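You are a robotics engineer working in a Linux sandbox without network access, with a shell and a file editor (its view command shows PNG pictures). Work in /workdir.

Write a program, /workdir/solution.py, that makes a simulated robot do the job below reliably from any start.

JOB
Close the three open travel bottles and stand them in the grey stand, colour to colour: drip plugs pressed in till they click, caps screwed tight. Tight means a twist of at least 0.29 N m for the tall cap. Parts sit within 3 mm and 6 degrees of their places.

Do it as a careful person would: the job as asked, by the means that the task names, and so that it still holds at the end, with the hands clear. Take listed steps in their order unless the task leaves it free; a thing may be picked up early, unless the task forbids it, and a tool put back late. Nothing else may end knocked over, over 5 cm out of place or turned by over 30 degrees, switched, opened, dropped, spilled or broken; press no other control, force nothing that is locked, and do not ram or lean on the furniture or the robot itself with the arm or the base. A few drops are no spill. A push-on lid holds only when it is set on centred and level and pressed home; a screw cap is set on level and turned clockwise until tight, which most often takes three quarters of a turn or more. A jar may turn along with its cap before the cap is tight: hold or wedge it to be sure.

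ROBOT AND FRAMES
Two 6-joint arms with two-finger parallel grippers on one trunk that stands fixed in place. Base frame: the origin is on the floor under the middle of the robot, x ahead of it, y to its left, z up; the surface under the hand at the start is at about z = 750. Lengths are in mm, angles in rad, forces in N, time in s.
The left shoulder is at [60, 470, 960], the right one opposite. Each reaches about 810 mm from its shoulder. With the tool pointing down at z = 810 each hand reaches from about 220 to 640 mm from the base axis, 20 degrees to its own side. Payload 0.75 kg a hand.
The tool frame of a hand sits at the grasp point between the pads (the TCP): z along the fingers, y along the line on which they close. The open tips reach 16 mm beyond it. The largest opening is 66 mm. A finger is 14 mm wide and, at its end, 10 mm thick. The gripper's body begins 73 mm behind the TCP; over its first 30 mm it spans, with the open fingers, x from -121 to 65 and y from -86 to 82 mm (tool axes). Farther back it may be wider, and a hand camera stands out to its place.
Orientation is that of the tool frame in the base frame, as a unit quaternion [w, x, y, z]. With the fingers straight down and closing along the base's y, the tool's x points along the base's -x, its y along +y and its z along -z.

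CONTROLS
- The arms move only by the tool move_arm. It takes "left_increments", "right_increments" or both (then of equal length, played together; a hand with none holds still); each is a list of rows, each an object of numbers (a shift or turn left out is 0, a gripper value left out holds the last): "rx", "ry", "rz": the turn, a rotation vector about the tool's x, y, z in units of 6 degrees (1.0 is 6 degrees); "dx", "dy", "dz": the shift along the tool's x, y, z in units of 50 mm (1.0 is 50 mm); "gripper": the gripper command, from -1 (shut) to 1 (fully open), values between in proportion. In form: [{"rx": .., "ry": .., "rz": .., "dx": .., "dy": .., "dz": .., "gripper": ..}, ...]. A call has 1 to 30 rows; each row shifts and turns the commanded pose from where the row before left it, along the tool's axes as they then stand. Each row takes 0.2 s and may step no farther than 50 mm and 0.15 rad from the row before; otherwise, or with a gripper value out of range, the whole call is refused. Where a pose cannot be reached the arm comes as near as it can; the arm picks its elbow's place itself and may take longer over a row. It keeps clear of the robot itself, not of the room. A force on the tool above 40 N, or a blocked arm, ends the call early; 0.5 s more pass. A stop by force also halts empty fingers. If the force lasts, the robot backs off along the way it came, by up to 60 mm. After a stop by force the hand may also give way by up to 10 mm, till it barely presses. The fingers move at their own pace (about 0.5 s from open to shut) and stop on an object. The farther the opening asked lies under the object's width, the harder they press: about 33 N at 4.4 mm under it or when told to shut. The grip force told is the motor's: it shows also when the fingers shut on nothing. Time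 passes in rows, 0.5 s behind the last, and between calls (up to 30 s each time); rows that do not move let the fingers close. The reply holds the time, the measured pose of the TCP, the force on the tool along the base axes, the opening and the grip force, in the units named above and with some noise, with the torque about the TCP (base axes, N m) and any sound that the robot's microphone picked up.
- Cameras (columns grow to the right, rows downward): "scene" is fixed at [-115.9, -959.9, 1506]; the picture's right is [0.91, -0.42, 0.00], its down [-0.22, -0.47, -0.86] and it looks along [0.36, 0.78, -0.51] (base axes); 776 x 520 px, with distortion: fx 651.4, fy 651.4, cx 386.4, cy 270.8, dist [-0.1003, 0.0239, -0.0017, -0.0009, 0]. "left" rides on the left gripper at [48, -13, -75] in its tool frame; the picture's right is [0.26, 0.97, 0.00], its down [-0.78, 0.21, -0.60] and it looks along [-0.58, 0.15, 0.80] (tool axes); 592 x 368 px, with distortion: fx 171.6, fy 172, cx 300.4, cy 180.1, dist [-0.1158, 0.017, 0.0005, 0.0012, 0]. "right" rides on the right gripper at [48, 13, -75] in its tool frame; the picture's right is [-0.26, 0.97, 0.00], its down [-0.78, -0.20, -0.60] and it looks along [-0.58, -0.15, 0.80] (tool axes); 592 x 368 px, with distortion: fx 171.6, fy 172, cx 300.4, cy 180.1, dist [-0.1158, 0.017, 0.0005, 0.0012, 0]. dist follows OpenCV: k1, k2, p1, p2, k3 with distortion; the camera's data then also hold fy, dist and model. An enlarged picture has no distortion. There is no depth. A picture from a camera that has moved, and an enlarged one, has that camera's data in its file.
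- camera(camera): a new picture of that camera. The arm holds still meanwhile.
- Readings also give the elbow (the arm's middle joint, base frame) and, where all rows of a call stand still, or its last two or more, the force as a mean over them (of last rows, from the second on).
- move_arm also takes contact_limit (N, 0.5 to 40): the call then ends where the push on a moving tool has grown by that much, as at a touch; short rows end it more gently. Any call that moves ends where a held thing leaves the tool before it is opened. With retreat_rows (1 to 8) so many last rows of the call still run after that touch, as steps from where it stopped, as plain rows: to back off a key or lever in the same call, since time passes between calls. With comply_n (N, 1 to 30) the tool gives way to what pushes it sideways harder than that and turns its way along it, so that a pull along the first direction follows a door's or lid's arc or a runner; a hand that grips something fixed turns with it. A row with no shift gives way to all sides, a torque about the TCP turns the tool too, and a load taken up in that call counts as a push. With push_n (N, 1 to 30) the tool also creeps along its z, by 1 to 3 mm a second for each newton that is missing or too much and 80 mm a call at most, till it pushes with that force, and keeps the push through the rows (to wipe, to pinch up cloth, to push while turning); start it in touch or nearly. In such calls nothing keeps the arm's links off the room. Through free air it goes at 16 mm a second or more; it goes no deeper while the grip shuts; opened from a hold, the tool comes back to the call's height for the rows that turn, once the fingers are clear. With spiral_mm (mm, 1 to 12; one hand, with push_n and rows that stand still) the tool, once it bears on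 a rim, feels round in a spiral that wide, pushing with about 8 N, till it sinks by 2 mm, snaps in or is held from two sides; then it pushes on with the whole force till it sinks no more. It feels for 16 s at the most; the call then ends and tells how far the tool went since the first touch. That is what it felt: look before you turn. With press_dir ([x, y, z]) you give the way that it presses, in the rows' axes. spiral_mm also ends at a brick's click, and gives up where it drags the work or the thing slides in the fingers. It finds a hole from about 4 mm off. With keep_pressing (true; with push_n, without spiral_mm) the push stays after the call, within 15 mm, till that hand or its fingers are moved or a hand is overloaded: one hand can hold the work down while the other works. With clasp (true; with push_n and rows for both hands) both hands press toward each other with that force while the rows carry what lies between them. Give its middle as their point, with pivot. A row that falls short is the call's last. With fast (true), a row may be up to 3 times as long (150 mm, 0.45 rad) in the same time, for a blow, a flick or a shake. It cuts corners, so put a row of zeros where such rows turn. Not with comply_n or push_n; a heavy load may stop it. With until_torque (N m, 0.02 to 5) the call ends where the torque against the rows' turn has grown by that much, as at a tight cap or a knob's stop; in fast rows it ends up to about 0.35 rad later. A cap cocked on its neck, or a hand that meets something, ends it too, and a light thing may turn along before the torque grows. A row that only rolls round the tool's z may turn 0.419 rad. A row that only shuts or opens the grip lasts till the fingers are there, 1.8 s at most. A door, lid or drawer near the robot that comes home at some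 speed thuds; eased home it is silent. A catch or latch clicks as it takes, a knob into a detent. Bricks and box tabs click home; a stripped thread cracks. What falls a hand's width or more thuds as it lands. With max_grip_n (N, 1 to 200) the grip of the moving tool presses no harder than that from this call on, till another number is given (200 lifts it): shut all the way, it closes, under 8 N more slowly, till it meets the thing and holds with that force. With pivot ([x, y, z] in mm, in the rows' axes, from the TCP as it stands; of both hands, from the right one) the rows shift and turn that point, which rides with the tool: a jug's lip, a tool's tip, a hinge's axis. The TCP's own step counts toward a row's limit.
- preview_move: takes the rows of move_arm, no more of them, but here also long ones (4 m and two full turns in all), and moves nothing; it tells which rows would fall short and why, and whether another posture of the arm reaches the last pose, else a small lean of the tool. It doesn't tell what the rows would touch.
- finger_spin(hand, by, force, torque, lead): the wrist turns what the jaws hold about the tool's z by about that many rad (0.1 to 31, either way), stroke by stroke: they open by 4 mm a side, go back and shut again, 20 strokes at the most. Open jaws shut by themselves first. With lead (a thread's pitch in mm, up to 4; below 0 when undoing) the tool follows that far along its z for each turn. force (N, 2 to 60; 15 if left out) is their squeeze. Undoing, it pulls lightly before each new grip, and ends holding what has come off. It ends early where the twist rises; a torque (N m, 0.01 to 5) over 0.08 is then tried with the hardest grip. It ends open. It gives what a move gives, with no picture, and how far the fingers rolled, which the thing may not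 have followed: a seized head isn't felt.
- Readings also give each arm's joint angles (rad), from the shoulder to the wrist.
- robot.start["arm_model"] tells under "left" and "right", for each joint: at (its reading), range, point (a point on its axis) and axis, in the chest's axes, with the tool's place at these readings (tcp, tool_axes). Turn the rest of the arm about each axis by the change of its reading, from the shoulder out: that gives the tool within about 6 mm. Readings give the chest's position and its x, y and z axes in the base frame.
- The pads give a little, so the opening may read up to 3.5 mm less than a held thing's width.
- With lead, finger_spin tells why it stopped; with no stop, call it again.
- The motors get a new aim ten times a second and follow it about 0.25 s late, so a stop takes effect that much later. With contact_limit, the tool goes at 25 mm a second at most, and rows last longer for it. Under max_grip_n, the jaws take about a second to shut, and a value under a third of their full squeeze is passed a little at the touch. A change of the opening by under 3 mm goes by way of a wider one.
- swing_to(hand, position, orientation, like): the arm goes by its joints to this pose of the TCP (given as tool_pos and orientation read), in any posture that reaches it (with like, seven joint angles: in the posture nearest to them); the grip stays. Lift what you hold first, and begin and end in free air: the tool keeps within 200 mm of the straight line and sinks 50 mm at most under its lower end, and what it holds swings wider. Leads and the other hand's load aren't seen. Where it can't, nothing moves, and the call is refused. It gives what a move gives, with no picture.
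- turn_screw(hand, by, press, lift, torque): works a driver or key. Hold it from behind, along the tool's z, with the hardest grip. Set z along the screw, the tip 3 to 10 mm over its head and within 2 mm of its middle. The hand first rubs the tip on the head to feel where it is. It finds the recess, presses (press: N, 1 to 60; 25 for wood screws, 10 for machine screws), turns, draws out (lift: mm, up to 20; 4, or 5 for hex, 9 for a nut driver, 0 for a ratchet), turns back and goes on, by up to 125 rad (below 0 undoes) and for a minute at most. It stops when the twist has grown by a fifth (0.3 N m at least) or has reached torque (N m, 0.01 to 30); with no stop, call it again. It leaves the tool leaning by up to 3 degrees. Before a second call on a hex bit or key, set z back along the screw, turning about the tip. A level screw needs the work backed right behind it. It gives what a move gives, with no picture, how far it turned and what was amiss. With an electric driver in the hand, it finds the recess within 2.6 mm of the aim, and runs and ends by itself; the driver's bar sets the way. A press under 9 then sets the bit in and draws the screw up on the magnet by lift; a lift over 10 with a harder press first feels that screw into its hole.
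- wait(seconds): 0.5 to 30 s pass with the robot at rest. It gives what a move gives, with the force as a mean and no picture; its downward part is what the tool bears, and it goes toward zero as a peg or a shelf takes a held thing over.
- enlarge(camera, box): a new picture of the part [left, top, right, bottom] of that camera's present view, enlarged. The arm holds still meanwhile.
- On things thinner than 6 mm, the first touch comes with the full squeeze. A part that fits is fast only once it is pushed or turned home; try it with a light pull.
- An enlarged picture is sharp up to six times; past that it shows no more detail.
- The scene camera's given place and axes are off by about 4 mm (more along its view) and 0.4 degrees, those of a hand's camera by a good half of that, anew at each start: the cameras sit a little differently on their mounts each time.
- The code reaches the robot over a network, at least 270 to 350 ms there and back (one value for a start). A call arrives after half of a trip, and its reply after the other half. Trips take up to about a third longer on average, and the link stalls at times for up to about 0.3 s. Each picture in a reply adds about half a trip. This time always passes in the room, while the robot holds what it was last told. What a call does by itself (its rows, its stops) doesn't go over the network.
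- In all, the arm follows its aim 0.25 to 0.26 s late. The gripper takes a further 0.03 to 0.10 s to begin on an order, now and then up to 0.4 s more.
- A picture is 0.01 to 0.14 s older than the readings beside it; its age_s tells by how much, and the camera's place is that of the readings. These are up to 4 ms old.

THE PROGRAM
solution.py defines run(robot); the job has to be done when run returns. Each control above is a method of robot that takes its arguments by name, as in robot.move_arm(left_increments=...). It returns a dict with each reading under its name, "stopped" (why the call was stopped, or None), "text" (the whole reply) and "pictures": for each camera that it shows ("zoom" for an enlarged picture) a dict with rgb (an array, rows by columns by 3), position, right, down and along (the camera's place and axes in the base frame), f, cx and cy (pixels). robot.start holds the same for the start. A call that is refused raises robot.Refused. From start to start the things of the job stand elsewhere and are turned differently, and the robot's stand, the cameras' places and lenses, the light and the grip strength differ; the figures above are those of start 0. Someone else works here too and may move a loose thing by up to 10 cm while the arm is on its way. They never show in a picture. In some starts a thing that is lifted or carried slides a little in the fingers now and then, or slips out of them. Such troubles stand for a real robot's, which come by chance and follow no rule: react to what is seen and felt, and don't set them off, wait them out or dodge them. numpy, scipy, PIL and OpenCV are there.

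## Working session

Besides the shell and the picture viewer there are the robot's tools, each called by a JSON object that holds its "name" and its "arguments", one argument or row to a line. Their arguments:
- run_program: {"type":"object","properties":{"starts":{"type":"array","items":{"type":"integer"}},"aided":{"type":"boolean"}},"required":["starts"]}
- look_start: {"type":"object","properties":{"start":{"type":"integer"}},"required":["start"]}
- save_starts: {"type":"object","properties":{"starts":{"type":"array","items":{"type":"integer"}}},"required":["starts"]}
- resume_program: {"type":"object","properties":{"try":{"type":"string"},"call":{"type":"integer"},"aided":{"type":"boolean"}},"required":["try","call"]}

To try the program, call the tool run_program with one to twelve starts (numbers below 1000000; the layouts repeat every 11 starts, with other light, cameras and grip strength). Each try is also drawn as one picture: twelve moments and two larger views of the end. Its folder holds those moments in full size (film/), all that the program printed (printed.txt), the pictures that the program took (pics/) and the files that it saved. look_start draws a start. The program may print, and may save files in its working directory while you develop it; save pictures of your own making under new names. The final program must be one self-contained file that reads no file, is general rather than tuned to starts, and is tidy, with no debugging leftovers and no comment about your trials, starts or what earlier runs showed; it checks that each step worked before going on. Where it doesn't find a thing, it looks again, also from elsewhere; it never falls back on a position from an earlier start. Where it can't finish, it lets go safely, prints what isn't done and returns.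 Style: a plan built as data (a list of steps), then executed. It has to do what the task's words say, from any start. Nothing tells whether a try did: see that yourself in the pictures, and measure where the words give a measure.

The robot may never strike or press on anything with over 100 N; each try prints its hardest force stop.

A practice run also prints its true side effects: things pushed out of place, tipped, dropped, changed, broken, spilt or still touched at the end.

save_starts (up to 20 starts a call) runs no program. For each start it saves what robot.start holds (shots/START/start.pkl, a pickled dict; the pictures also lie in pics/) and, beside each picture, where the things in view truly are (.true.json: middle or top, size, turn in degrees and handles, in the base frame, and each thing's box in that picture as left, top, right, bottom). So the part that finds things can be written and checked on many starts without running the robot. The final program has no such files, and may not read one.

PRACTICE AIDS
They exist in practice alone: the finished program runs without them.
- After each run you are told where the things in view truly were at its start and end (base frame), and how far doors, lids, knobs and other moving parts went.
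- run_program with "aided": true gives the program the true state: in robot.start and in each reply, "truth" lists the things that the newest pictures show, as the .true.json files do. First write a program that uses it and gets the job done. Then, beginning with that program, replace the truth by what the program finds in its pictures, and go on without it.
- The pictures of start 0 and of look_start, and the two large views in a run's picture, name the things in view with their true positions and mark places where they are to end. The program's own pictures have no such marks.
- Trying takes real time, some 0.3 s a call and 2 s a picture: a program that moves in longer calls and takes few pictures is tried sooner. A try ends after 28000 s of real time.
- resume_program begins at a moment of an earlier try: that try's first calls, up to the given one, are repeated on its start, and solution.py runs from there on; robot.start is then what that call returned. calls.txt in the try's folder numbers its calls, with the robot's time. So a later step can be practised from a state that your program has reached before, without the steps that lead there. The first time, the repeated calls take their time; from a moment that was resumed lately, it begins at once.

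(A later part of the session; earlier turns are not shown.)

```bash
cd /workdir/dev; cat p5_eyes.py p7_handling.py
```

```text
# ---------------------------------------------------------------- looking at the table

# Poses for seeing the stand: out and sideways from it, height, lean and roll (degrees).
STAND_VIEWS = ((0, 0, 1000, 0, 0), (20, 0, 930, 0, -60), (20, 0, 930, 0, 60), (-60, 100, 950, 0, 30),
               (-60, -100, 950, 0, -30), (-50, 0, 925, 40, 0), (-130, 0, 950, 65, 0),
               (-110, -30, 925, 55, 25), (-30, 0, 950, 35, 155), (-60, 30, 960, 30, -150))
# Poses for seeing the table: out and aside from the stand's middle, height, lean and heading inward.
TABLE_VIEWS = ((-90, 190, 1090, 15, 0), (20, 260, 1020, 5, 25), (-60, 130, 1000, 22, -15), (90, 200, 1060, -8, 60))
# How a held part may have moved in the fingers: the slide downward and the swing (degrees).
SMALL_MOVES = ((0, 0), (6, 0), (0, 15), (0, -15), (12, 0), (0, 30), (0, -30), (-6, 0))
LOAD_MOVES = {"bottle": [(slide, 0) for slide in (0, 6, 12, 18, 24, -6, 31, 38, 45, 52)],
              "plug": SMALL_MOVES, "cap": SMALL_MOVES}


class Eyes:
    """Calibrates the cameras on the stand and finds the parts."""

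    def __init__(self, robot, arms):
        self.robot, self.arms = robot, arms
        self.scene = View(robot.start["pictures"]["scene"])
        self.scene_fix, self.scene_aimed = np.eye(4), False
        self.room = self.mover = None

    def from_scene(self, points=None, margin=0.0):
        view = take_picture(self.robot, "scene", self.scene, points, margin)
        view.pose = self.scene_fix @ view.told
        return view

    # the stand

    def find_stand(self):
        """Spot the stand from the hands' resting places or else from farther in."""
        ahead = np.array([420.0, 0.0, STAND_Z])
        for inward in (0, 200, 330):
            for arm in self.arms.values():
                spot = arm.told.pose(arm.rest)[:3, 3]
                spot[1] -= np.sign(spot[1]) * inward
                arm.swing(arm.solve(frame(hand_axes(arm.heading_to(spot)), spot)))
            for look in (lambda: self.from_scene([ahead], 260), *(arm.look for arm in self.arms.values())):
                view = look()
                stand, score = spot_stand(view, ahead, 260)
                if score > 0.4:
                    stand = settle_stand(view, stand)
                    self.room = Room(stand, [arm.true for arm in self.arms.values()])
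                    self.mover = Mover(self.arms, self.room)
                    return
        raise Setback("the stand is not in sight")

    def holes(self):
        return [self.room.stand.hole(colour) for colour in COLOURS]

    def calibrate(self, arm):
        """Tie an arm's readings and its camera to the stand and to its own fingers."""
        stand = self.room.stand
        self.mover.rest(self.mover.other(arm))
        arm.sightings, shifts = [], []
        arm.open(36)
        for out, aside, height, lean, roll in STAND_VIEWS:
            radius = min(arm.distance_to(stand.centre) + out, 530 + 200 * np.sin(lean * DEG))
            heading = arm.heading_to(stand.centre) + aside / radius
            spot = np.r_[(arm.true.shoulder + level(heading) * radius)[:2], height]
            joints = arm.true.solve(frame(hand_axes(heading, lean * DEG, roll * DEG * arm.true.sign), spot))
            if joints is None or self.mover.clearance(arm, joints, FULL_OPENING) < 5:
                continue
            self.mover.travel(arm, joints)
            if arm.width < 50:
                view = arm.look(carry(arm.pose, [[0, -28, TIP_Z], [0, 28, TIP_Z], [0, 0, -15]]), 8)
                view.pose = view.tool @ arm.told_mount
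                shifts += [shift for shift in [fit_fingers(view, arm.width)] if shift is not None]
                if len(shifts) == 2:
                    arm.open(FULL_OPENING)
            if arm.sight_stand(arm.look(self.holes(), 32 if arm.sightings else 60), stand):
                arm.calibrate(np.mean(shifts, 0) if shifts else None)
        arm.open(FULL_OPENING)
        if len(arm.sightings) < 5:
            raise Setback(f"the {arm.side} hand's camera does not make out the stand")

    def aim_scene(self):
        stand = self.room.stand
        view = self.from_scene(self.holes(), 60)
        seen, score = spot_stand(view, stand.centre, 60)
        if score > 0.4:
            start = stand_as_seen(stand, settle_stand(view, seen)) @ view.pose
            pose, _, share = fit_to_stand(view, stand, start, [4] * 3 + [0.005] * 3)
            if share > 0.6:
                self.scene_fix, self.scene_aimed = pose @ inverse(view.told), True
                self.scene.pose = self.scene_fix @ self.scene.told

    # finding parts

    def covers(self, view, arm, part=None):
        """Outlines of the fingers, and of whatever else is known to lie in front of a part."""
        solids, others = [], list(self.room.parts.values())
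        if arm is not None:
            fingers = finger_solids(arm.width) + finger_solids(arm.width, FINGER_ROOT)
            solids += [carry(view.tool, finger) for finger in fingers]
            others += [arm.load.moved(view.tool)] if arm.load else []
        for other in others if part else ():
            toward, offset = colour_middle(part) - view.eye, colour_middle(other) - view.eye
            if other.key != part.key and norm(offset) < norm(toward) and angle_between(offset, toward) < 0.7:
                solids += opaque_solids(other)
        return [hull_of(view, solid) for solid in solids]

    def take_posts(self, which):
        """Bring both hands to a pair of places from which they overlook the table."""
        out, aside, height, lean, heading = TABLE_VIEWS[which % len(TABLE_VIEWS)]
        for arm, way in zip(self.arms.values(), (1, -1)):
            spot = self.room.stand.centre * [1, 1, 0] + [out, way * aside, height]
            joints = reach_for(arm, frame(hand_axes(-way * heading * DEG, lean * DEG), spot))
            if joints is not None and self.mover.route(arm, arm.joints, joints, FULL_OPENING) is not None:
                self.mover.travel(arm, joints, FULL_OPENING)

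    def all_cameras(self, point, margin):
        """Enlarged pictures of a point from every camera that faces it."""
        sights = []
        for arm in self.arms.values():
            arm.lens.pose = arm.pose @ arm.mount
            if arm.lens.shows(arm.lens.project(point), 4):
                view = arm.look(point, margin)
                sights.append(Sight(view, self.covers(view, arm), 1.5))
        if self.scene.shows(self.scene.project(point), 4):
            sights.append(Sight(self.from_scene(point, margin), [], 3.5))
        return sights

    def overview(self):
        corners = [self.room.stand.centre + [x, y, -20] for x in (-130, 270) for y in (-380, 380)]
        views = [(arm.look(), arm) for arm in self.arms.values()] + [(self.from_scene(corners, 20), None)]
        return [(Sight(view, self.covers(view, arm)), arm) for view, arm in views]

    def search(self, wanted):
        """Look for parts, given by kind and colour, from post after post till all are found."""
        room, wanted, unsure = self.room, set(wanted), []
        for key in wanted:
            room.parts.pop(key, None)
        begun, room.surveyed = room.surveyed, room.surveyed and all(kind != "bottle" for kind, _ in wanted)
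        for post in range(len(TABLE_VIEWS) + 1):
            self.take_posts(post)
            if not self.scene_aimed:
                self.aim_scene()
            overview = [sight for sight, _ in self.overview()]
            for colour in COLOURS:
                kinds = [kind for kind, its_colour in wanted if its_colour == colour]
                found = self.search_table(colour, kinds, overview, post > 0)
                found += [self.search_seat(kind, colour) for kind in kinds
                          if begun and kind not in [part.kind for part, _ in found]]
                for part, sights in filter(None, found):
                    if not self.adopt(part, sights):
                        unsure.append(part.key)
            wanted -= set(room.parts)
            if not wanted:
                break
        room.surveyed = True
        for key in unsure:
            self.look_at_end(room.parts[key])

    def search_table(self, colour, kinds, overview, also_fallen):
        """The best match for each kind among the patches of a colour, with its pictures."""
        best = {}
        groups = ((804, [k for k in kinds if k == "bottle"]),
                  (765, [k for k in kinds if k != "bottle" or also_fallen]))
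        for height, group in groups:
            shape = "bottle" if height > 785 else "cap"
            for spot in colour_spots(overview, shape, colour, self.room.stand, height)[:7] if group else []:
                sure = [part for score, part, _ in best.values() if score > 0.75]
                if set(group) <= {part.kind for part in sure}:
                    break
                if any(p.colour == colour and p.distance(spot[None])[0] < 3
                       for p in [*self.room.parts.values(), *sure]):
                    continue
                sights = self.all_cameras(spot, 32)
                if len(sights) > 1:
                    part, score = recognise(group, colour, spot, self.room.level_at(spot), sights)
                    if score > max(0.55, best.get(part.kind, (0,))[0]):
                        best[part.kind] = (score, part, sights)
        return [(part, sights) for _, part, sights in best.values()]

    def search_seat(self, kind, colour):
        """A part that is in or on its place, or a bottle in any hole, with its pictures; or None."""
        seats = [self.room.seat(kind, colour)]
        if kind == "bottle":
            seats += [seats[0].shifted(hole - self.room.hole(colour)) for hole in self.holes()
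                      if norm(hole - self.room.hole(colour)) > 1]
        for seat in seats:
            sights = self.all_cameras(colour_middle(seat), 36)
            for rise in (0, 8, 18) if len(sights) > 1 else ():
                part = fit_part(seat.shifted(UP * rise), sights, [4, 4, 4, 0.2, 0.2, 0.1], (6, 4, 2.5, 1.5, 1),
                                closed=colour in self.room.plugged)
                if agreement(sights) > 0.6:
                    return part, sights
        return None

    def adopt(self, part, sights):
        """Note a part that was found; tells whether it is clear which way round it lies."""
        verdicts = {is_right_way_round(sight, part) for sight in sights} - {None} if part.kind == "cap" else {True}
        if verdicts == {False}:
            part = part.turned_over()
        self.room.note(self.room.at_rest(part))
        return len(verdicts) == 1 or part.tilt < 40 * DEG

    def look_at_end(self, cap):
        """Go and see which end of a lying cap is the open one."""
        for off, end, swing, arm in itertools.product((0, 20, -20, 35, -35), (0, 180), (0, 35, -35), self.arms.values()):
            toward = bearing(cap.axis) + (end + off) * DEG
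            axes = hand_axes(toward + swing * DEG, 28 * DEG)
            eye = cap.middle + 180 * unit(UP - level(toward))
            joints = arm.true.solve(frame(axes, eye - axes @ arm.mount[:3, 3]), 0.35)
            if joints is None or self.mover.clearance(arm, joints, FULL_OPENING, alone=True) < 12:
                continue
            self.mover.rest(self.mover.other(arm))
            self.mover.travel(arm, joints, FULL_OPENING)
            seen, sight = self.fit_from(arm, cap)
            verdict = seen and is_right_way_round(sight, seen)
            if verdict is not None:
                return self.room.note(seen if verdict else seen.turned_over())

    def review(self):
        """Search again for the loose parts that are no longer where they were."""
        overview, gone = self.overview(), []
        for part in filter(self.room.is_loose, self.room.parts.values()):
            verdicts = {Sight(s.view, self.covers(s.view, arm, part)).shows(part) for s, arm in overview}
            if verdicts - {None} == {False}:
                gone.append(part.key)
        if gone:
            self.search(gone)

    # close looks

    def fit_from(self, arm, part, reach=9, sway=0.05, depth=1.5):
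        """A part as a hand's camera shows it now (None if it is not there), and the picture."""
        view = arm.look(part.points(), 6 + reach)
        sight = Sight(view, self.covers(view, arm, part))
        sigma = [4, 4, depth, *[0.01 if part.kind == "bottle" else sway] * 2, 0.15]
        fits = []

        def guesses():
            yield part, 0.0
            yield slid_into_place(part, [sight], reach), 0.0
            _, share, best = max(fits, key=lambda fit: fit[0])
            if share < 0.8 and self.room.is_loose(part) and part.kind != "bottle":
                for turn in (0, 20, -20) if best.tilt > 45 * DEG else (0,):
                    yield self.room.at_rest(best).swung(rot_z(turn * DEG)), 0.03

        for guess, doubt in guesses():
            fitted = fit_part(guess, [sight], sigma, closed=self.room.is_closed(part))
            fits.append((sight.share - doubt, sight.share, fitted))
            if sight.share > 0.85:
                break
        _, sight.share, fitted = max(fits, key=lambda fit: fit[0])
        return fitted if sight.share > 0.5 and sight.shows(fitted) is not False else None, sight

    def confirm(self, arm, part, *leeway):
        seen, sight = self.fit_from(arm, part, *leeway)
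        if seen is None:
            self.room.forget(part)
            raise Setback(f"{part} is not where it was")
        if part.kind == "cap" and self.room.is_loose(part) and is_right_way_round(sight, seen) is False:
            self.room.note(self.room.at_rest(seen.turned_over()))
            raise Setback(f"{part} has its opening at the other end")
        self.room.note(self.room.at_rest(seen))
        return seen

    def check_load(self, arm):
        """See how the held part sits in the fingers: it may have slid down or swung between the pads."""
        moves, points = LOAD_MOVES[arm.load.kind], arm.carried.points()
        view = arm.look(np.r_[points, points - UP * max(moves)[0] / 2], 8)
        sight, axes = Sight(view, self.covers(view, arm)), view.tool[:3, :3]
        pads = frame(np.eye(3), PADS)
        fits = []
        for slide, tip in moves:
            guess = arm.load.moved(view.tool @ pads @ frame(rot_y(tip * DEG), np.zeros(3)) @ inverse(pads))
            fitted = fit_part(guess.shifted(-UP * slide), [sight], [2.5, 0.6, 2.5, 0.01, 0.08, 0.01],
                              basis=axes, closed=guess.colour in self.room.plugged)
            fits.append((sight.share - 0.015 * len(fits), fitted))
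            if sight.share > 0.8:
                break
        share, fitted = max(fits, key=lambda fit: fit[0])
        if share > 0.5:
            arm.load = fitted.moved(inverse(view.tool))

    def is_lifted(self, arm, bottle):
        """Whether a bottle has come up with the plug that the hand holds."""
        view = arm.look(bottle.points(), 15)
        sight, shares = Sight(view, self.covers(view, arm, bottle)), []
        for rise in (0, 8, 12, 16):
            fit_part(bottle.shifted(UP * rise), [sight], [1.5, 1.5, 1.5, 0.02, 0.02, 0.01], closed=True)
            shares.append(sight.share)
        return max(shares[1:]) > max(shares[0], 0.4) + 0.15

    def plain_share(self, arm, tool, points):
        """How many of the points the camera of a loaded hand would see from a pose."""
        view = copy.copy(arm.lens)
        view.tool, view.pose = tool, tool @ arm.mount
        covers = self.covers(view, arm) + [hull_of(view, solid) for solid in opaque_solids(arm.load.moved(tool))]
        return uncovered(view, view.project(points), covers).mean()

    def find_seat(self, arm, kind, colour):
        """The place for the held part, as the hand's camera shows what it is to sit in or on."""
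        room = self.room
        if kind == "bottle":
            view = arm.look(self.holes(), 28)
            pose, _, share = fit_to_stand(view, room.stand, view.pose, [3, 3, 0.3, 1e-4, 1e-4, 0.02])
            if share > 0.15:
                room.stand = moved_stand(room.stand, view.pose @ inverse(pose))
            return room.seat(kind, colour)
        below = room.seat("bottle" if kind == "plug" else "plug", colour)
        from_above = unit(carry(arm.pose, arm.mount[:3, 3]) - colour_middle(below))[2] > 0.65
        below = self.confirm(arm, below, 4, 0.01, 0.2 if from_above else 3)
        return Part(kind, colour, upright(np.r_[below.middle[:2], HOLE_FLOOR_Z + SEAT_HEIGHT[kind]]))


# ---------------------------------------------------------------- handling the parts

SEARCH_OFFSETS = [np.zeros(3)] * 3 + list(circle(6)[[0, 2, 4, 1, 3, 5]] * 1.2)
PRESS_FORCES = (6, 10, 14, 18, 23, 28)
THREAD_PITCH = 3.0
NOZZLE_RISE = (19.0, 32.0)
TIGHT_TWIST, FIRM_TWIST, WRIST_DRAG = 0.40, 0.34, 0.07


class Handler:
    """Picks parts up, puts them in their places, presses and turns them."""

    def __init__(self, eyes):
        self.eyes, self.room, self.mover = eyes, eyes.room, eyes.mover
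        self.planner = Planner(self.mover)

    @contextmanager
    def trying(self, *reaches):
        """Count a setback against these grips, so that the next attempt leans toward others."""
        try:
            yield
        except Exception:
            self.planner.failures.update((reach.arm, reach.grip, reach.part.key) for reach in reaches)
            raise

    # taking and letting go

    def close_in(self, reach):
        """Shut the fingers on a part, guided by a look from before it and another from around it."""
        arm, part, tool = reach.arm, reach.part, reach.tool
        self.mover.travel(arm, arm.solve(backed_off(tool, part)), reach.grip.opening)
        seen = self.eyes.confirm(arm, part)
        if norm(seen.middle - part.middle) > 8 or angle_between(seen.axis, part.axis) > 20 * DEG:
            raise Setback(f"{part} has been moved")
        part, tool = seen, aligned(tool, part, seen)
        arm.retreat = backed_off(tool, part)
        if norm(gap(arm.pose, arm.retreat)[:3]) > 4:
            arm.go(arm.retreat, 60)
        arm.go(blend(tool, arm.retreat, 0.2), 60)
        seen = self.eyes.confirm(arm, part, 3, 0.02)
        if norm(seen.middle - part.middle) > 5:
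            raise Setback(f"{part} has been moved")
        part, tool = seen, aligned(tool, part, seen)
        arm.inch(blend(tool, backed_off(tool, part), 0.09), PADS)
        arm.inch(tool, PADS, 0)
        if norm(carry(arm.pose, PADS) - carry(tool, PADS)) > 6:
            raise Setback(f"the fingers do not get to {part}")
        self.grasp(arm, reach.grip, part)
        return part

    def grasp(self, arm, grip, part):
        arm.shut()
        if abs(arm.width - grip.width) > 2.5:
            raise Setback(f"the fingers did not close on {part}")

    def pick(self, reach):
        arm = reach.arm
        self.mover.rest(self.mover.other(arm))
        part = self.close_in(reach)
        held = part.moved(inverse(arm.pose))
        square = frame(turn_onto(held.axis, held.axis * [1, 0, 1]) @ held.pose[:3, :3], held.foot * [1, 0, 1])
        arm.load, arm.origin = replace(held, pose=square), replace(reach, part=part, tool=arm.pose)
        self.room.forget(part)

    def lift(self, arm):
        """Raise the load; one that sinks out of its grip on the way is stood down again at once."""
        start = arm.pose
        arm.go(shifted(start, UP * LIFT[arm.load.kind]), 70)
        if arm.holds_load() and arm.width < arm.origin.grip.width - 4:
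            for height in np.arange(LIFT[arm.load.kind] - 4, -6, -4):
                arm.inch(shifted(start, UP * height), PADS, 0)
                if arm.is_borne(shifted(start, UP * height)):
                    break
            arm.load = arm.origin.part.moved(inverse(arm.pose))
            raise Setback(f"{arm.load} has slid out of its grip")
        arm.retreat = None
        (self.watch_load if arm.load.kind == "bottle" else self.check_hold)(arm)

    def check_hold(self, arm):
        if not arm.holds_load():
            raise Setback(f"{arm.load} has slipped out of the fingers")

    def watch_load(self, arm):
        """Look at the load, and raise the hand by as much as the load has slid down in the fingers."""
        self.check_hold(arm)
        height = arm.carried.middle[2]
        self.eyes.check_load(arm)
        slide = height - arm.carried.middle[2]
        if slide > 5:
            arm.go(shifted(arm.pose, UP * slide), 60)

    def let_go(self, arm):
        """Open the fingers, draw them back, and tell where their load was left."""
        left = arm.load and arm.carried
        arm.relax()
        arm.open(arm.opening)
        if left:
            arm.load, arm.retreat = None, backed_off(arm.pose, left)
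            self.room.note(left)
        if arm.retreat is not None:
            back, arm.retreat = arm.retreat, None
            arm.go(back, 60)
        return left

    def bring_to(self, arm, pose):
        self.mover.travel(arm, arm.solve(shifted(pose, UP * arm.slide_at(pose))))
        self.watch_load(arm)

    def put_down(self, reach):
        """Set the load on the table; it is straightened only if that leaves the hand room."""
        arm = reach.arm
        self.bring_to(arm, reach.above)
        held, skin = arm.load.moved(reach.tool), Hand(arm.side, reach.grip.opening).skin
        tool = aligned(reach.tool, held, reach.part)
        before, after = (self.room.fixed_clearance(carry(pose, skin)) for pose in (reach.tool, tool))
        if after < min(before, LEAST_GAP) - 1:
            sunk = reach.part.points()[:, 2].min() - held.points()[:, 2].min()
            tool = shifted(reach.tool, UP * max(0, sunk))
        arm.go(shifted(tool, UP * 14), 60)
        arm.retreat = shifted(tool, UP * LIFT[held.kind])
        arm.go(shifted(tool, UP * 5), 30)
        arm.go(shifted(tool, -UP * 1.5), 20, 0)
        return self.eyes.confirm(arm, self.room.at_rest(self.let_go(arm).righted()), 6, 0.1)

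    def make_room(self, plan, depth=0):
        """Plan a move, setting aside the loose parts that are in its way."""
        for _ in range(4):
            move = plan()
            if not move.blockers:
                return move
            if depth > 1:
                break
            key, keep_clear = move.blockers[0].key, np.r_[move.first.points, move.second.points]
            self.carry_out(self.make_room(lambda: self.planner.aside(self.room.parts[key], keep_clear), depth + 1))
        raise Setback("other parts stay in the way")

    def carry_out(self, move):
        """Take a part along a move; on the table it is let go, in its seat it stays held."""
        with self.trying(move.first):
            self.pick(move.first)
            self.lift(move.first.arm)
            self.deliver(move.second)

    def deliver(self, reach):
        (self.put_down if self.room.is_loose(reach.part) else self.insert)(reach)

    def bring(self, kind, colour):
        """Take a part to its seat, with stops on the table if need be; gives the arm, still holding it."""
        for _ in range(6):
            move = self.make_room(lambda: self.planner.toward_seat(self.room.parts[kind, colour]))
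            self.carry_out(move)
            if move.first.arm.load:
                return move.first.arm
        raise Setback(f"the {colour} {kind} does not get to its place")

    # fitting

    def lookout(self, reach):
        """A pose above a seat from which the camera sees the neck past the fingers and the load."""
        arm, seat = reach.arm, reach.part
        if seat.kind == "bottle":
            return reach.above
        mouth = seat.foot + UP * SEAT_DEPTH[seat.kind]

        def merit(pose):
            sightline = unit(carry(pose, arm.mount[:3, 3]) - mouth)
            return (self.eyes.plain_share(arm, pose, mouth + circle(24) * 14) + 0.5 * sightline[2]
                    - norm(gap(pose, reach.above)[:3]) / 150)

        above = arm.solve(reach.above)
        poses = [shifted(reach.above, way * far) for far in (0, 18, 30, 42) for way in circle(12 if far else 1)]
        for pose in sorted(poses, key=merit, reverse=True):
            joints = arm.true.solve(pose, 0.2)
            if steady([above, joints], 0.5) and self.mover.clearance(arm, joints, arm.width, arm.load) > 8:
                return pose
        return reach.above

    def line_up(self, arm, tool):
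        """Come down to just above a seat's rim in small steps, till the load's foot is over its middle.

        Tells whether the load got there without meeting anything.
        """
        rim, foot = shifted(tool, UP * SEAT_DEPTH[arm.load.kind]), arm.load.foot
        for _ in range(3):
            for height, speed in ((25, 80), (14, 40), (10, None), (6.5, None), (3, None)):
                pose = shifted(rim, UP * height)
                arm.go(pose, speed) if speed else arm.inch(pose, foot)
                if arm.is_borne(pose):
                    return False
            if norm((arm.carried.foot - carry(tool, foot))[:2]) < 0.6:
                break
        return True

    def sink(self, arm, tool):
        """Lower the load step by step till something bears it."""
        arm.heard = ""
        for height in np.arange(SEAT_DEPTH[arm.load.kind] - 1.5, -9, -4.5):
            arm.inch(shifted(tool, UP * height), arm.load.foot, 0)
            if arm.carried.rise > height + 4 or arm.carried.rise < -4.5:
                break

    def insert(self, reach):
        """Fit the load into its seat, looking again and aiming a little aside each time it catches."""
        arm, kind = reach.arm, reach.part.kind
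        for offset in SEARCH_OFFSETS:
            self.bring_to(arm, self.lookout(reach))
            seat = self.eyes.find_seat(arm, *reach.part.key)
            tool = aligned(reach.tool, arm.load.moved(reach.tool), seat.shifted(offset))
            lined_up = self.line_up(arm, tool)
            self.check_hold(arm)
            if lined_up:
                arm.retreat = backed_off(tool, seat)
                self.sink(arm, tool)
                if kind == "plug" and arm.carried.rise > -4.5:
                    self.press(arm)
                if arm.heard_click() or abs(arm.carried.rise) < 4.5:
                    return
            rise = arm.carried.rise
            arm.go(shifted(tool, UP * (max(rise, SEAT_DEPTH[kind]) + 9)), 40)
            if kind == "plug" and lined_up and self.eyes.is_lifted(arm, self.room.seat("bottle", seat.colour)):
                return self.sink(arm, tool)
            arm.go(shifted(tool, UP * max(LIFT[kind], rise + 20)), 60)
            arm.retreat = None
            if kind == "cap" and NOZZLE_RISE[0] < rise < NOZZLE_RISE[1]:
                self.room.note(self.put_down(arm.origin).turned_over())
                raise Setback(f"{seat} has its opening at the other end")
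        raise Setback(f"{arm.load} keeps catching on the rim")

    def press(self, arm):
        """Push the held plug down harder and harder till it clicks, but only lightly on the rim."""
        joints = arm.solve(shifted(arm.pose, -UP * 1.5))
        for force in PRESS_FORCES:
            on_rim = arm.carried.rise > SEAT_DEPTH["plug"] - 1.5
            if arm.heard_click() or arm.carried.rise < -4.5 or (on_rim and force > 10):
                break
            arm.follow([joints] * 2, 0, force)

    def press_again(self, plug):
        """Take hold of a plug that is already in the neck and press it; gives the arm, still holding it."""
        reach = self.planner.regrip(plug)
        with self.trying(reach):
            self.pick(reach)
        arm = reach.arm
        arm.heard = ""
        if arm.carried.tilt > 3 * DEG:
            arm.go(aligned(arm.pose, arm.carried, self.room.seat(*plug.key).shifted(UP * arm.carried.rise)), 20, 0)
        self.press(arm)
        return arm

    # screwing

    def screw(self, move):
        """Turn the cap stroke by stroke till both hands feel it tight."""
        holder, worker = move.first.arm, move.second.arm
        self.mover.rest(worker)
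        self.close_in(move.first)
        cap = self.close_in(move.second)
        start = aligned(move.second.tool, move.second.part, cap.stood_up())
        holder.read(worker.reply)
        slack, turned, firm = holder.moment[2], 0.0, 0.0

        def joints(angle, total):
            drop = np.clip(cap.rise + THREAD_DEPTH, 0, THREAD_PITCH * total / (2 * np.pi))
            spin = frame(rot_z(-angle), cap.middle - UP * drop) @ frame(np.eye(3), -cap.middle)
            return worker.solve(spin @ start)

        twist = 0.0
        while turned < 5 * np.pi:
            angle = 0.0
            while angle < move.sweep - 0.01:
                step = min(move.sweep - angle, (7.5 if twist > 0.1 else 15) * DEG)
                worker.follow([joints(angle + share, turned + share) for share in (step / 2, step)], 0, 3)
                holder.read(worker.reply)
                angle, turned = angle + step, turned + step
                twist = min(worker.moment[2] - WRIST_DRAG, slack - holder.moment[2] + WRIST_DRAG * 2)
                firm += step * (twist > FIRM_TWIST)
                if twist > TIGHT_TWIST or firm > 45 * DEG:
                    return turned
            worker.relax()
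            worker.open(worker.opening)
            backs = np.linspace(angle, 0, round(angle / (7.5 * DEG)) + 1)[1:]
            worker.follow([joints(back, turned) for back in backs])
            regrip = worker.true.pose(joints(0, turned))
            if norm(gap(worker.pose, regrip)[:3]) > 1.2:
                worker.inch(regrip, PADS)
            self.grasp(worker, move.second.grip, cap)
        raise Setback(f"{cap} does not get tight")
```

```bash
cd /workdir/dev; cat p2c_shapes.py p2d_parts.py
```

```text
# ---------------------------------------------------------------- shapes of the parts and the hands

# Each part is a stack of convex pieces, given by heights over its foot and radii.
PROFILES = {
    "bottle": (((0, 17.5), (68, 17.5), (78, 11.3)), ((78, 11.3), (92, 11.3))),
    "plug": (((0, 8.4), (1.1, 9.15), (8, 9.15)), ((8, 11.15), (9.5, 11.15)), ((9.5, 6.5), (18.5, 6.5), (23, 2.6))),
    "cap": (((0, 14.45), (31.3, 14.45), (32.8, 13.15)),),
}
RIMS = {"bottle": (), "plug": ((1, 9.5, 11.15), (2, 23, 2.6)), "cap": ((0, 32.8, 13.15),)}
LYING_TILT = {"bottle": 90 * DEG, "plug": 117 * DEG, "cap": 90 * DEG}
SEAT_DEPTH = {"bottle": 20.0, "plug": 8.0, "cap": 12.5}
BAND = (39.3, 59.3, 17.55)
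MOUTH = (91.2, 11.1)
HOLE_FLOOR_Z = 762.0
SEAT_HEIGHT = {"bottle": 0.0, "plug": 84.0, "cap": 81.0}
THREAD_DEPTH = 3.8


@lru_cache(None)
def solids_of(kind, count=36):
    return [np.concatenate([circle(count) * radius + UP * height for height, radius in piece])
            for piece in PROFILES[kind]]


@dataclass(eq=False)
class Part:
    kind: str
    colour: str
    pose: np.ndarray
    capped: bool = False

    def __str__(self):
        return f"the {self.colour} {self.kind}"

    @property
    def key(self):
        return self.kind, self.colour

    @property
    def length(self):
        return PROFILES[self.kind][-1][-1][0]

    @property
    def foot(self):
        return self.pose[:3, 3]

    @property
    def axis(self):
        return self.pose[:3, 2]

    @property
    def middle(self):
        return self.foot + self.axis * self.length / 2

    @property
    def tilt(self):
        return angle_between(self.axis, UP)

    @property
    def rise(self):
        """How far the foot is above the height that it has in its place."""
        return self.foot[2] - HOLE_FLOOR_Z - SEAT_HEIGHT[self.kind]

    @property
    def riders(self):
        """The cap that a closed bottle takes along."""
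        cap = Part("cap", self.colour, self.pose @ upright(UP * (SEAT_HEIGHT["cap"] - THREAD_DEPTH)))
        return [cap] * self.capped

    def points(self):
        own = carry(self.pose, np.concatenate(solids_of(self.kind, 12)))
        return np.concatenate([own, *(rider.points() for rider in self.riders)]) if self.capped else own

    def moved(self, change):
        return replace(self, pose=change @ self.pose)

    def shifted(self, shift):
        return replace(self, pose=shifted(self.pose, shift))

    def set_on(self, floor):
        return self.shifted(UP * (floor - self.points()[:, 2].min()))

    def swung(self, turn):
        return self.moved(frame(turn, self.middle - turn @ self.middle))

    def stood_up(self):
        return replace(self, pose=upright(self.middle - UP * self.length / 2))

    def righted(self):
        """The part once it has rocked back onto its foot, unless it leans too far for that."""
        foot = np.r_[self.foot[:2], self.points()[:, 2].min()]
        return replace(self, pose=upright(foot)) if self.tilt < 35 * DEG else self

    def turned_over(self):
        return replace(self, pose=self.pose @ frame(rot_y(np.pi), UP * self.length))

    def distance(self, points):
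        offset = points - self.foot
        height = offset @ self.axis
        radius = np.sqrt(np.maximum((offset ** 2).sum(1) - height ** 2, 0))
        return np.min([beyond(radius - max(r for _, r in piece),
                              np.maximum(piece[0][0] - height, height - piece[-1][0]))
                       for piece in PROFILES[self.kind]]
                      + [rider.distance(points) for rider in self.riders], 0)


def upright(foot):
    return frame(np.eye(3), foot)


def beyond(*excesses):
    """Distance from a box or a cylinder, from how far a point lies beyond each of its bounds."""
    excesses = np.array(excesses)
    return np.sqrt((np.maximum(excesses, 0) ** 2).sum(0)) + np.minimum(excesses.max(0), 0)


def block(xs, ys, zs):
    return np.array(list(itertools.product(xs, ys, zs)), float)


def skin_of(corners, spacing):
    """Points all over the surface of a convex solid."""
    hull = ConvexHull(corners)
    points = [corners]
    for a, b, c in corners[hull.simplices]:
        count = int(max(norm(b - a), norm(c - a), norm(c - b)) / spacing * 2) + 1
        points.append([a + (b - a) * i / count + (c - a) * j / count
                       for i in range(count + 1) for j in range(count + 1 - i)])
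    points = np.concatenate(points)
    first = np.unique(np.round(points / spacing), axis=0, return_index=True)[1]
    return np.r_[corners, points[first]]


@lru_cache(None)
class Hand:
    """The shape of a gripper at one opening, in the tool's frame."""

    FINGER = ((TIP_Z, 5.2, 2.5), (-20, 17.5, 18), (-50, 26, 28), (-73, 26, 36))
    CAMERA_BOX = ((-102, -88), (-121, -103), (-114, -118), (-72, -140), (-30, -140), (-30, -100))

    def __init__(self, side, opening):
        eye_y = -13 if side == "left" else 13
        fingers = [np.array([[TIP_X + x * breadth, way * (opening / 2 + y), z]
                             for z, breadth, thickness in self.FINGER
                             for x in (-1, 1) for y in (0, thickness)]) for way in (-1, 1)]
        body = [block((-32, 32), (-84, 82), (-73, -110)),
                np.r_[circle(8) * 14 + [52, eye_y, -76], circle(8) * 14 + [52, eye_y, -90],
                      [[52, eye_y, -68]], block([30], (eye_y - 8, eye_y + 8), (-80, -105))],
                np.array([[x, y, z] for x, z in self.CAMERA_BOX for y in (-26, 26)], float),
                np.r_[circle(8) * 35 - UP * 110, circle(8) * 35 - UP * 225]]
        self.faces = [np.unique(ConvexHull(piece).equations.round(4), axis=0) for piece in fingers + body]
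        self.skin = np.concatenate([skin_of(piece, 8.0) for piece in fingers]
                                   + [skin_of(piece, 14.0) for piece in body])

    def distance(self, pose, points):
        local = carry(inverse(pose), points)
        return np.min([(local @ face[:, :3].T + face[:, 3]).max(1) for face in self.faces], 0)


# ---------------------------------------------------------------- the room

class Room:
    """What is known to stand on the table. Boxes are given along and across the stand."""

    BOARD = ((-220, 200), (-160, 90), BOARD_Z)
    BOXES = (BOARD, ((-95, 95), (-31, 31), STAND_Z), ((-104, 104), (-40, 40), 767.0),
             ((-1000, -400), (-400, 150), 875.0), ((400, 1000), (-400, 150), 790.0))
    RING_HOLDERS = ((-136, 5), (-183, -34), (-183, 46))
    LEAFLET_GAP, LEAFLET_SLOPE = 228.0, 0.35
    PLATFORM, ARM_BASE = (123.0, 845.0), (108.0, 935.0)

    def __init__(self, stand, chains):
        self.stand, self.chains = stand, chains
        self.parts, self.borrowed = {}, {}
        self.plugged = set()
        self.surveyed = False
        self.leaflet_gap = self.LEAFLET_GAP

    def note(self, part):
        self.parts[part.key] = part
        self.leaflet_gap = max(self.leaflet_gap, 35 - self.stand.local(part.middle)[1])

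    def forget(self, part):
        self.parts.pop(part.key, None)

    @contextmanager
    def without(self, part):
        self.forget(part)
        try:
            yield
        finally:
            self.note(part)

    def level_at(self, point):
        along, sideways, _ = self.stand.local(point)
        (a0, a1), (s0, s1), top = self.BOARD
        return top if a0 < along < a1 and s0 < sideways < s1 else TABLE_Z

    def is_flat(self, point, radius):
        return len({self.level_at(point + way * radius) for way in circle(8)}) == 1

    def is_loose(self, part):
        along, sideways, _ = self.stand.local(part.middle)
        return abs(along) > 95 or abs(sideways) > 31

    def at_rest(self, part):
        """A part that is seen on level ground, set exactly on it in a way that it can rest."""
        floor = self.level_at(part.middle)
        if not self.is_loose(part) or not self.is_flat(part.middle, 18) or part.points()[:, 2].min() > floor + 3:
            return part
        propped = min(norm(self.stand.local(part.middle)[:2] - holder) for holder in self.RING_HOLDERS) < 32
        off = min((tilt - part.tilt for tilt in (0, LYING_TILT[part.kind], np.pi)), key=abs)
        if abs(off) < (8 if propped else 22) * DEG:
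            part = part.swung(rot(unit(np.cross(UP, part.axis)) * off))
        return part.set_on(floor)

    def hole(self, colour):
        """The hole for a bottle, which may be a borrowed one while the bottle is being closed."""
        return self.stand.hole(self.borrowed.get(colour, colour))

    def seat(self, kind, colour):
        """A part as it sits when it has been put in its place."""
        foot = np.r_[self.hole(colour)[:2], HOLE_FLOOR_Z]
        bottle = self.parts.get(("bottle", colour))
        if kind != "bottle" and bottle is not None and not self.is_loose(bottle):
            foot[:2] = bottle.middle[:2]
        return Part(kind, colour, upright(foot + UP * SEAT_HEIGHT[kind]))

    def is_in_line(self, part):
        """Whether a part stands upright over its hole."""
        return norm((part.foot - self.hole(part.colour))[:2]) < 6.5 and part.tilt < 6 * DEG

    def is_in_neck(self, plug):
        offset = norm((plug.foot - self.seat(*plug.key).foot)[:2])
        return offset < 9 and plug.tilt < 25 * DEG and -7 < plug.rise < 12

    def is_seated(self, part):
        return self.is_in_line(part) and -7 < part.rise < (2.5 if part.kind == "plug" else 4.5)

    def is_closed(self, part):
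        """Whether the bottle that a part belongs to has something in or on its neck."""
        return part.colour in self.plugged or not self.is_loose(part) and any(
            other.colour == part.colour and other.kind != "bottle" and not self.is_loose(other)
            for other in self.parts.values())

    def robot_clearance(self, points):
        """The least distance of the points from the robot's platform and the feet of its arms."""
        left, right = (chain.shoulder for chain in self.chains)
        ahead, aside, _ = ((points - (left + right) / 2) @ rot_z(bearing(left - right) - np.pi / 2)).T
        (front, deck), (radius, top) = self.PLATFORM, self.ARM_BASE
        if ahead.min() > front + 25:
            return 25.0
        from_foot = np.hypot(ahead, abs(aside) - norm(left - right) / 2)
        return min(beyond(ahead - front, points[:, 2] - deck).min(),
                   beyond(from_foot - radius, points[:, 2] - top).min())

    def fixed_clearance(self, points):
        """The least distance of the points from the furniture, counted up to 25 mm."""
        along, sideways, _ = self.stand.local(points).T
        z = points[:, 2]
        floor = TABLE_Z if self.surveyed else 860.0
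        leaflet = self.leaflet_gap + self.LEAFLET_SLOPE * (z - TABLE_Z) + sideways
        least = min(25.0, z.min() - floor, leaflet.min(), self.robot_clearance(points))
        for (a0, a1), (s0, s1), top in self.BOXES:
            low = z < top + 25
            if low.any():
                a, s = along[low], sideways[low]
                least = min(least, beyond(np.maximum(a0 - a, a - a1), np.maximum(s0 - s, s - s1), z[low] - top).min())
        low = z < 780
        for a, s in self.RING_HOLDERS if low.any() else ():
            least = min(least, beyond(np.hypot(along[low] - a, sideways[low] - s) - 13, z[low] - 766).min())
        return least

    def gaps(self, points):
        """The distances of the points from the parts near them."""
        gaps = {}
        for part in self.parts.values():
            near = points[(abs(points - part.middle) < part.length / 2 + 30).all(1)]
            if len(near):
                gaps[part] = part.distance(near).min()
        return gaps

    def clearance(self, points):
        return min([self.fixed_clearance(points), *self.gaps(points).values()])


# ---------------------------------------------------------------- parts in pictures

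COLOUR_HEIGHT = {"bottle": 49.3, "plug": 9.0, "cap": 16.5}


def arc_normals(view, points, outward):
    pixels = view.project(points)
    normals = unit(np.gradient(pixels, axis=0)[:, ::-1] * [1, -1])
    side = ((view.project(points + 0.1 * outward) - pixels) * normals).sum(1)
    return np.c_[points, pixels, normals * np.sign(side)[:, None]]


def band_outline(view, bottle):
    """The near edges and the sides of the band: the glass bends whatever lies behind them."""
    low, high, radius = BAND
    eye = carry(inverse(bottle.pose), view.eye)
    half = np.arccos(radius / max(np.hypot(*eye[:2]), radius + 3))
    around = np.array([level(bearing(eye) + share * half) for share in np.linspace(-0.9, 0.9, 24)])
    edges = [(around * radius + UP * low, -UP), (around * radius + UP * high, UP)]
    for side in (level(bearing(eye) - half), level(bearing(eye) + half)):
        edges.append((side * radius + np.outer(np.linspace(low + 2, high - 2, 12), UP), side))
    rows = [arc_normals(view, carry(bottle.pose, points), bottle.pose[:3, :3] @ way) for points, way in edges]
    return np.split(np.concatenate(rows), [3, 5], 1)


def part_outline(view, part):
    if part.kind == "bottle":
        return band_outline(view, part)
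    return outline(view, [carry(part.pose, solid) for solid in solids_of(part.kind)])


def colour_middle(part):
    return part.foot + part.axis * COLOUR_HEIGHT[part.kind]


def opaque_solids(part):
    if part.kind == "bottle":
        return [carry(part.pose, np.concatenate([circle(16) * BAND[2] + UP * z for z in BAND[:2]]))]
    return [carry(part.pose, solid) for solid in solids_of(part.kind, 16)]


def uncovered(view, pixels, covers, margin=1.5):
    free = view.shows(pixels, 2)
    for hull in covers:
        free &= depth_in(hull, pixels) < -margin
    return free


def rim_outline(view, part):
    """The edges of the flat faces that look toward the camera, where the part does not hide them."""
    ring, rows = circle(48) @ part.pose[:3, :3].T, [np.zeros((0, 7))]
    hulls = [hull_of(view, carry(part.pose, solid)) for solid in solids_of(part.kind)]
    for piece, height, radius in RIMS[part.kind]:
        middle = part.foot + part.axis * height
        if unit(view.eye - middle) @ part.axis > 0.15:
            points = (middle + ring * radius)[::1 if radius > 5 else 3]
            pixels, normals = loop_normals(view, points, points - middle)
            rows.append(np.c_[points, pixels, normals][uncovered(view, pixels, hulls[piece + 1:])])
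    return np.split(np.concatenate(rows), [3, 5], 1)


def mouth_edges(view, bottle, covers, span):
    """The dark line of a bottle's mouth, if the picture looks into it."""
    ring = circle(48) @ bottle.pose[:3, :3].T
    points = bottle.foot + bottle.axis * MOUTH[0] + ring * MOUTH[1]
    if unit(view.eye - points.mean(0)) @ bottle.axis < 0.45 or view.scale(points[0]) < 2:
        return np.zeros((0, 7)), 0
    pixels, normals = loop_normals(view, points, ring)
    reach = int(np.clip(1.8 * view.scale(points[0]), 3, 14))
    steps, light = profiles(view, "light", pixels, normals, span + reach / 2)
    beside = np.minimum(light[:, :-2 * reach], light[:, 2 * reach:])
    offset, dip = peaks(steps[reach:-reach], 1 - light[:, reach:-reach] / (beside + 5))
    free = uncovered(view, pixels, covers)
    return np.c_[points, pixels + normals * offset[:, None], normals][free & (dip > 0.2)], 0.7 * free.sum()


def edges_of(view, part, covers, span, closed):
    """Model points of a part with the edges found for them, and how many points should have shown.

    Colour fades where a face is seen at a grazing angle, so close pictures go by any sharp edge too.
    """
    points, pixels, normals = part_outline(view, part)
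    edges, usable = colour_edges(view, part.colour, pixels, normals, span)
    free = uncovered(view, pixels, covers) & ~view.is_black(pixels - 2 * normals)
    if part.kind == "plug" and closed:
        free &= (points - part.foot) @ part.axis > SEAT_DEPTH["plug"] + 1
    scale, found = view.scale(part.middle), []
    if scale > 3:
        sharp, clear = sharp_edges(view, edges, normals, 1.5)
        edges[clear] = sharp[clear]
        if span < 2.5 * scale:
            edges[~usable], usable[~usable] = sharp_edges(view, pixels[~usable], normals[~usable], span)
        rim, places, outward = rim_outline(view, part)
        sharp, clear = sharp_edges(view, places, outward, span)
        plain = uncovered(view, places, covers)
        found.append((np.c_[rim, sharp, outward][plain & clear], 0.8 * plain.sum()))
    if part.kind == "bottle" and not closed:
        found.append(mouth_edges(view, part, covers, span))
    found += [edges_of(view, rider, covers, span, closed) for rider in part.riders]
    rows, counts = zip((np.c_[points, edges, normals][free & usable], free.sum()), *found)
    return np.concatenate(rows), sum(counts)


@dataclass(eq=False)
class Sight:
    """A picture of a part, the outlines that cover it there and how far (mm) its aim may be off."""
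    view: View
    covers: list
    drift: float = 0.0
    share: float = 0.0
    count: float = 0.0
    fitted_pose: np.ndarray = None

    def tint(self, colour, points):
        """How fully points show a colour (0 to 1), and which of them are in plain view."""
        pixels = self.view.project(points)
        plain = uncovered(self.view, pixels, self.covers) & ~self.view.is_black(pixels)
        return np.clip(2 * self.view.sample(colour, pixels, 0) / TINT_LEVEL[colour] - 1, 0, 1), plain

    def near_side(self, kind, points):
        """Where colour shows for parts at these points: a bottle has it on its wall only."""
        return points + unit((self.view.eye - points) * [1, 1, 0]) * (BAND[2] if kind == "bottle" else 0)

    def shows(self, part):
        """Whether a part is where it is thought to be, or None if that place is hidden."""
        spot = self.near_side(part.kind, colour_middle(part))
        tint, plain = self.tint(part.colour, spot + block(*[(-3, 0, 3)] * 3))
        return tint[plain].mean() > 0.4 if plain.mean() > 0.7 else None


def slid_into_place(part, sights, reach):
    """The part, shifted level to where the pictures have its colour inside its outline only."""
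    ticks = np.arange(-reach, reach + 1, 3.0)
    shifts = block(ticks, ticks, [0])
    score = -0.2 * np.linalg.norm(shifts, axis=1)
    for view in (sight.view for sight in sights):
        points, _, normals = part_outline(view, part)
        pixels, step = view.project(points + shifts[:, None]), normals * 2.5 * view.scale(part.middle)
        for way in (-1, 1):
            tint = view.sample(part.colour, pixels + way * step, 0) / TINT_LEVEL[part.colour]
            score -= way * np.clip(2 * tint - 1, 0, 1).sum(1)
    return part.shifted(shifts[score.argmax()])


def fit_part(part, sights, sigma, slacks=(5, 3.5, 2, 1.2, 0.8), basis=np.eye(3), closed=False):
    """Move a part till its edges lie on its pictures; each sight is told how well they then do."""
    centre = frame(basis, colour_middle(part))
    local = inverse(centre) @ part.pose
    scales = [sight.view.scale(centre[:3, 3]) for sight in sights]
    sigma = np.r_[sigma, np.repeat([max(sight.drift, 1e-3) for sight in sights], 2)]
    x = np.zeros(len(sigma))

    def camera(k, x):
        pose = sights[k].view.pose
        return shifted(pose, pose[:3, :2] @ x[6 + 2 * k:8 + 2 * k])

    for slack in slacks:
        pose, data = centre @ nudge(x[:6]) @ local, []
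        for k, (sight, scale) in enumerate(zip(sights, scales)):
            span = max(2.0, slack * scale)
            aimed = copy.copy(sight.view)
            aimed.pose = camera(k, x)
            rows, sight.count = edges_of(aimed, replace(part, pose=pose), sight.covers, span, closed)
            data.append((carry(inverse(pose), rows[:, :3]), rows[:, 3:5], rows[:, 5:], max(0.4, span / 6)))

        def misfits(x):
            pose = centre @ nudge(x[:6]) @ local
            return [((sights[k].view.project(carry(pose, points), camera(k, x)) - edges) * normals).sum(1)
                    for k, (points, edges, normals, _) in enumerate(data)]

        x, _ = robust_fit(lambda x: np.concatenate([m / d[3] for m, d in zip(misfits(x), data)]),
                          x, sigma, 1.0, 2)
    for k, (sight, scale, misfit) in enumerate(zip(sights, scales, misfits(x))):
        sight.fitted_pose = camera(k, x)
        sight.share = min(1.0, (abs(misfit) < max(0.8, 0.4 * scale)).sum() / max(sight.count, 25))
    return replace(part, pose=centre @ nudge(x[:6]) @ local)


def agreement(sights):
    """How well a fit suits its pictures, with the worst of three or more left out."""
    shares = sorted(sight.share for sight in sights)
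    return float(np.mean(shares[-2:]) * 0.85 + np.mean(shares) * 0.15) if len(shares) > 1 else 0.0


def resting(kind, colour, spot, floor, tilt=0.0, heading=0.0):
    """A part at rest on a floor, with the middle of its colour over a spot."""
    part = Part(kind, colour, frame(rot_z(heading) @ rot_y(tilt), np.zeros(3)))
    return part.shifted(spot - colour_middle(part)).set_on(floor)


def recognise(kinds, colour, spot, floor, sights):
    """The part and pose that best explain a patch of colour, and their agreement with the pictures."""
    guesses = []
    for kind in kinds:
        standing = resting(kind, colour, spot, floor)
        guesses.append(slid_into_place(standing, sights, 18) if kind == "bottle" else standing)
        if kind != "bottle" or spot[2] < 785:
            turns = range(0, 180 if kind == "cap" else 360, 45)
            guesses += [resting(kind, colour, spot, floor, LYING_TILT[kind], turn * DEG) for turn in turns]
    for slacks, keep in (((7, 4, 2), 4), ((4, 3, 2, 1.2, 1), 1), ((1.2, 1), 1)):
        rated = []
        for guess in guesses:
            sway = 0.02 if guess.kind == "bottle" else 0.25
            fitted = fit_part(guess, sights, [6, 6, 3, sway, sway, 0.35], slacks)
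            afloat = abs(fitted.points()[:, 2].min() - floor)
            rated.append((agreement(sights) - 0.03 * max(afloat - 7, 0), fitted))
        rated.sort(key=lambda pair: -pair[0])
        guesses = [fitted for _, fitted in rated[:keep]]
    return guesses[0], rated[0][0]


def is_right_way_round(sight, cap):
    """Whether the end of a cap that a picture shows suits its pose, or None if that is unclear.

    At the open end the rim stands out from the hollow beside it; the closed end is even.
    """
    view = sight.view
    facing = unit(view.eye - cap.middle) @ cap.axis
    end = cap.middle + cap.axis * np.sign(facing) * cap.length / 2
    ring = circle(48) @ cap.pose[:3, :3].T
    rim, inside = (view.project(end + ring * radius, sight.fitted_pose) for radius in (12.2, 10.2))
    plain = uncovered(view, rim, sight.covers) & uncovered(view, inside, sight.covers)
    if abs(facing) < 0.3 or sight.share < 0.6 or plain.mean() < 0.6 or view.scale(end) < 1.5:
        return None
    ratio = (view.sample("light", rim[plain]) + 15) / (view.sample("light", inside[plain]) + 15)
    contrast = np.median(abs(np.log(ratio)))
    return None if 0.045 < contrast < 0.08 else bool((contrast < 0.06) == (facing > 0))


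def colour_spots(sights, kind, colour, stand, height):
    """Places at one height where several pictures agree on a colour, the clearest first."""
    cell = 3.0
    along, sideways = np.meshgrid(np.arange(-430, 411, cell), np.arange(-315, 191, cell))
    ground = np.stack([along, sideways, 0 * along], -1) @ rot_z(stand.heading).T + stand.centre
    ground[..., 2] = height
    votes, voters = 0, 0
    for sight in sights:
        tint, plain = sight.tint(colour, sight.near_side(kind, ground))
        votes, voters = votes + tint * plain, voters + plain
    share = np.float32(np.clip(votes - 1, 0, None) / np.maximum(voters - 1, 1))
    share[(abs(along) < 95) & (abs(sideways) < 31)] = 0
    share = cv2.GaussianBlur(share, (0, 0), 5 / cell) * np.where(sideways < -265, 0.5, 1)
    tops = np.argwhere((share == cv2.dilate(share, np.ones((9, 9)))) & (share > 0.2))
    return [ground[tuple(top)] for top in sorted(tops, key=lambda top: -share[tuple(top)])]
```

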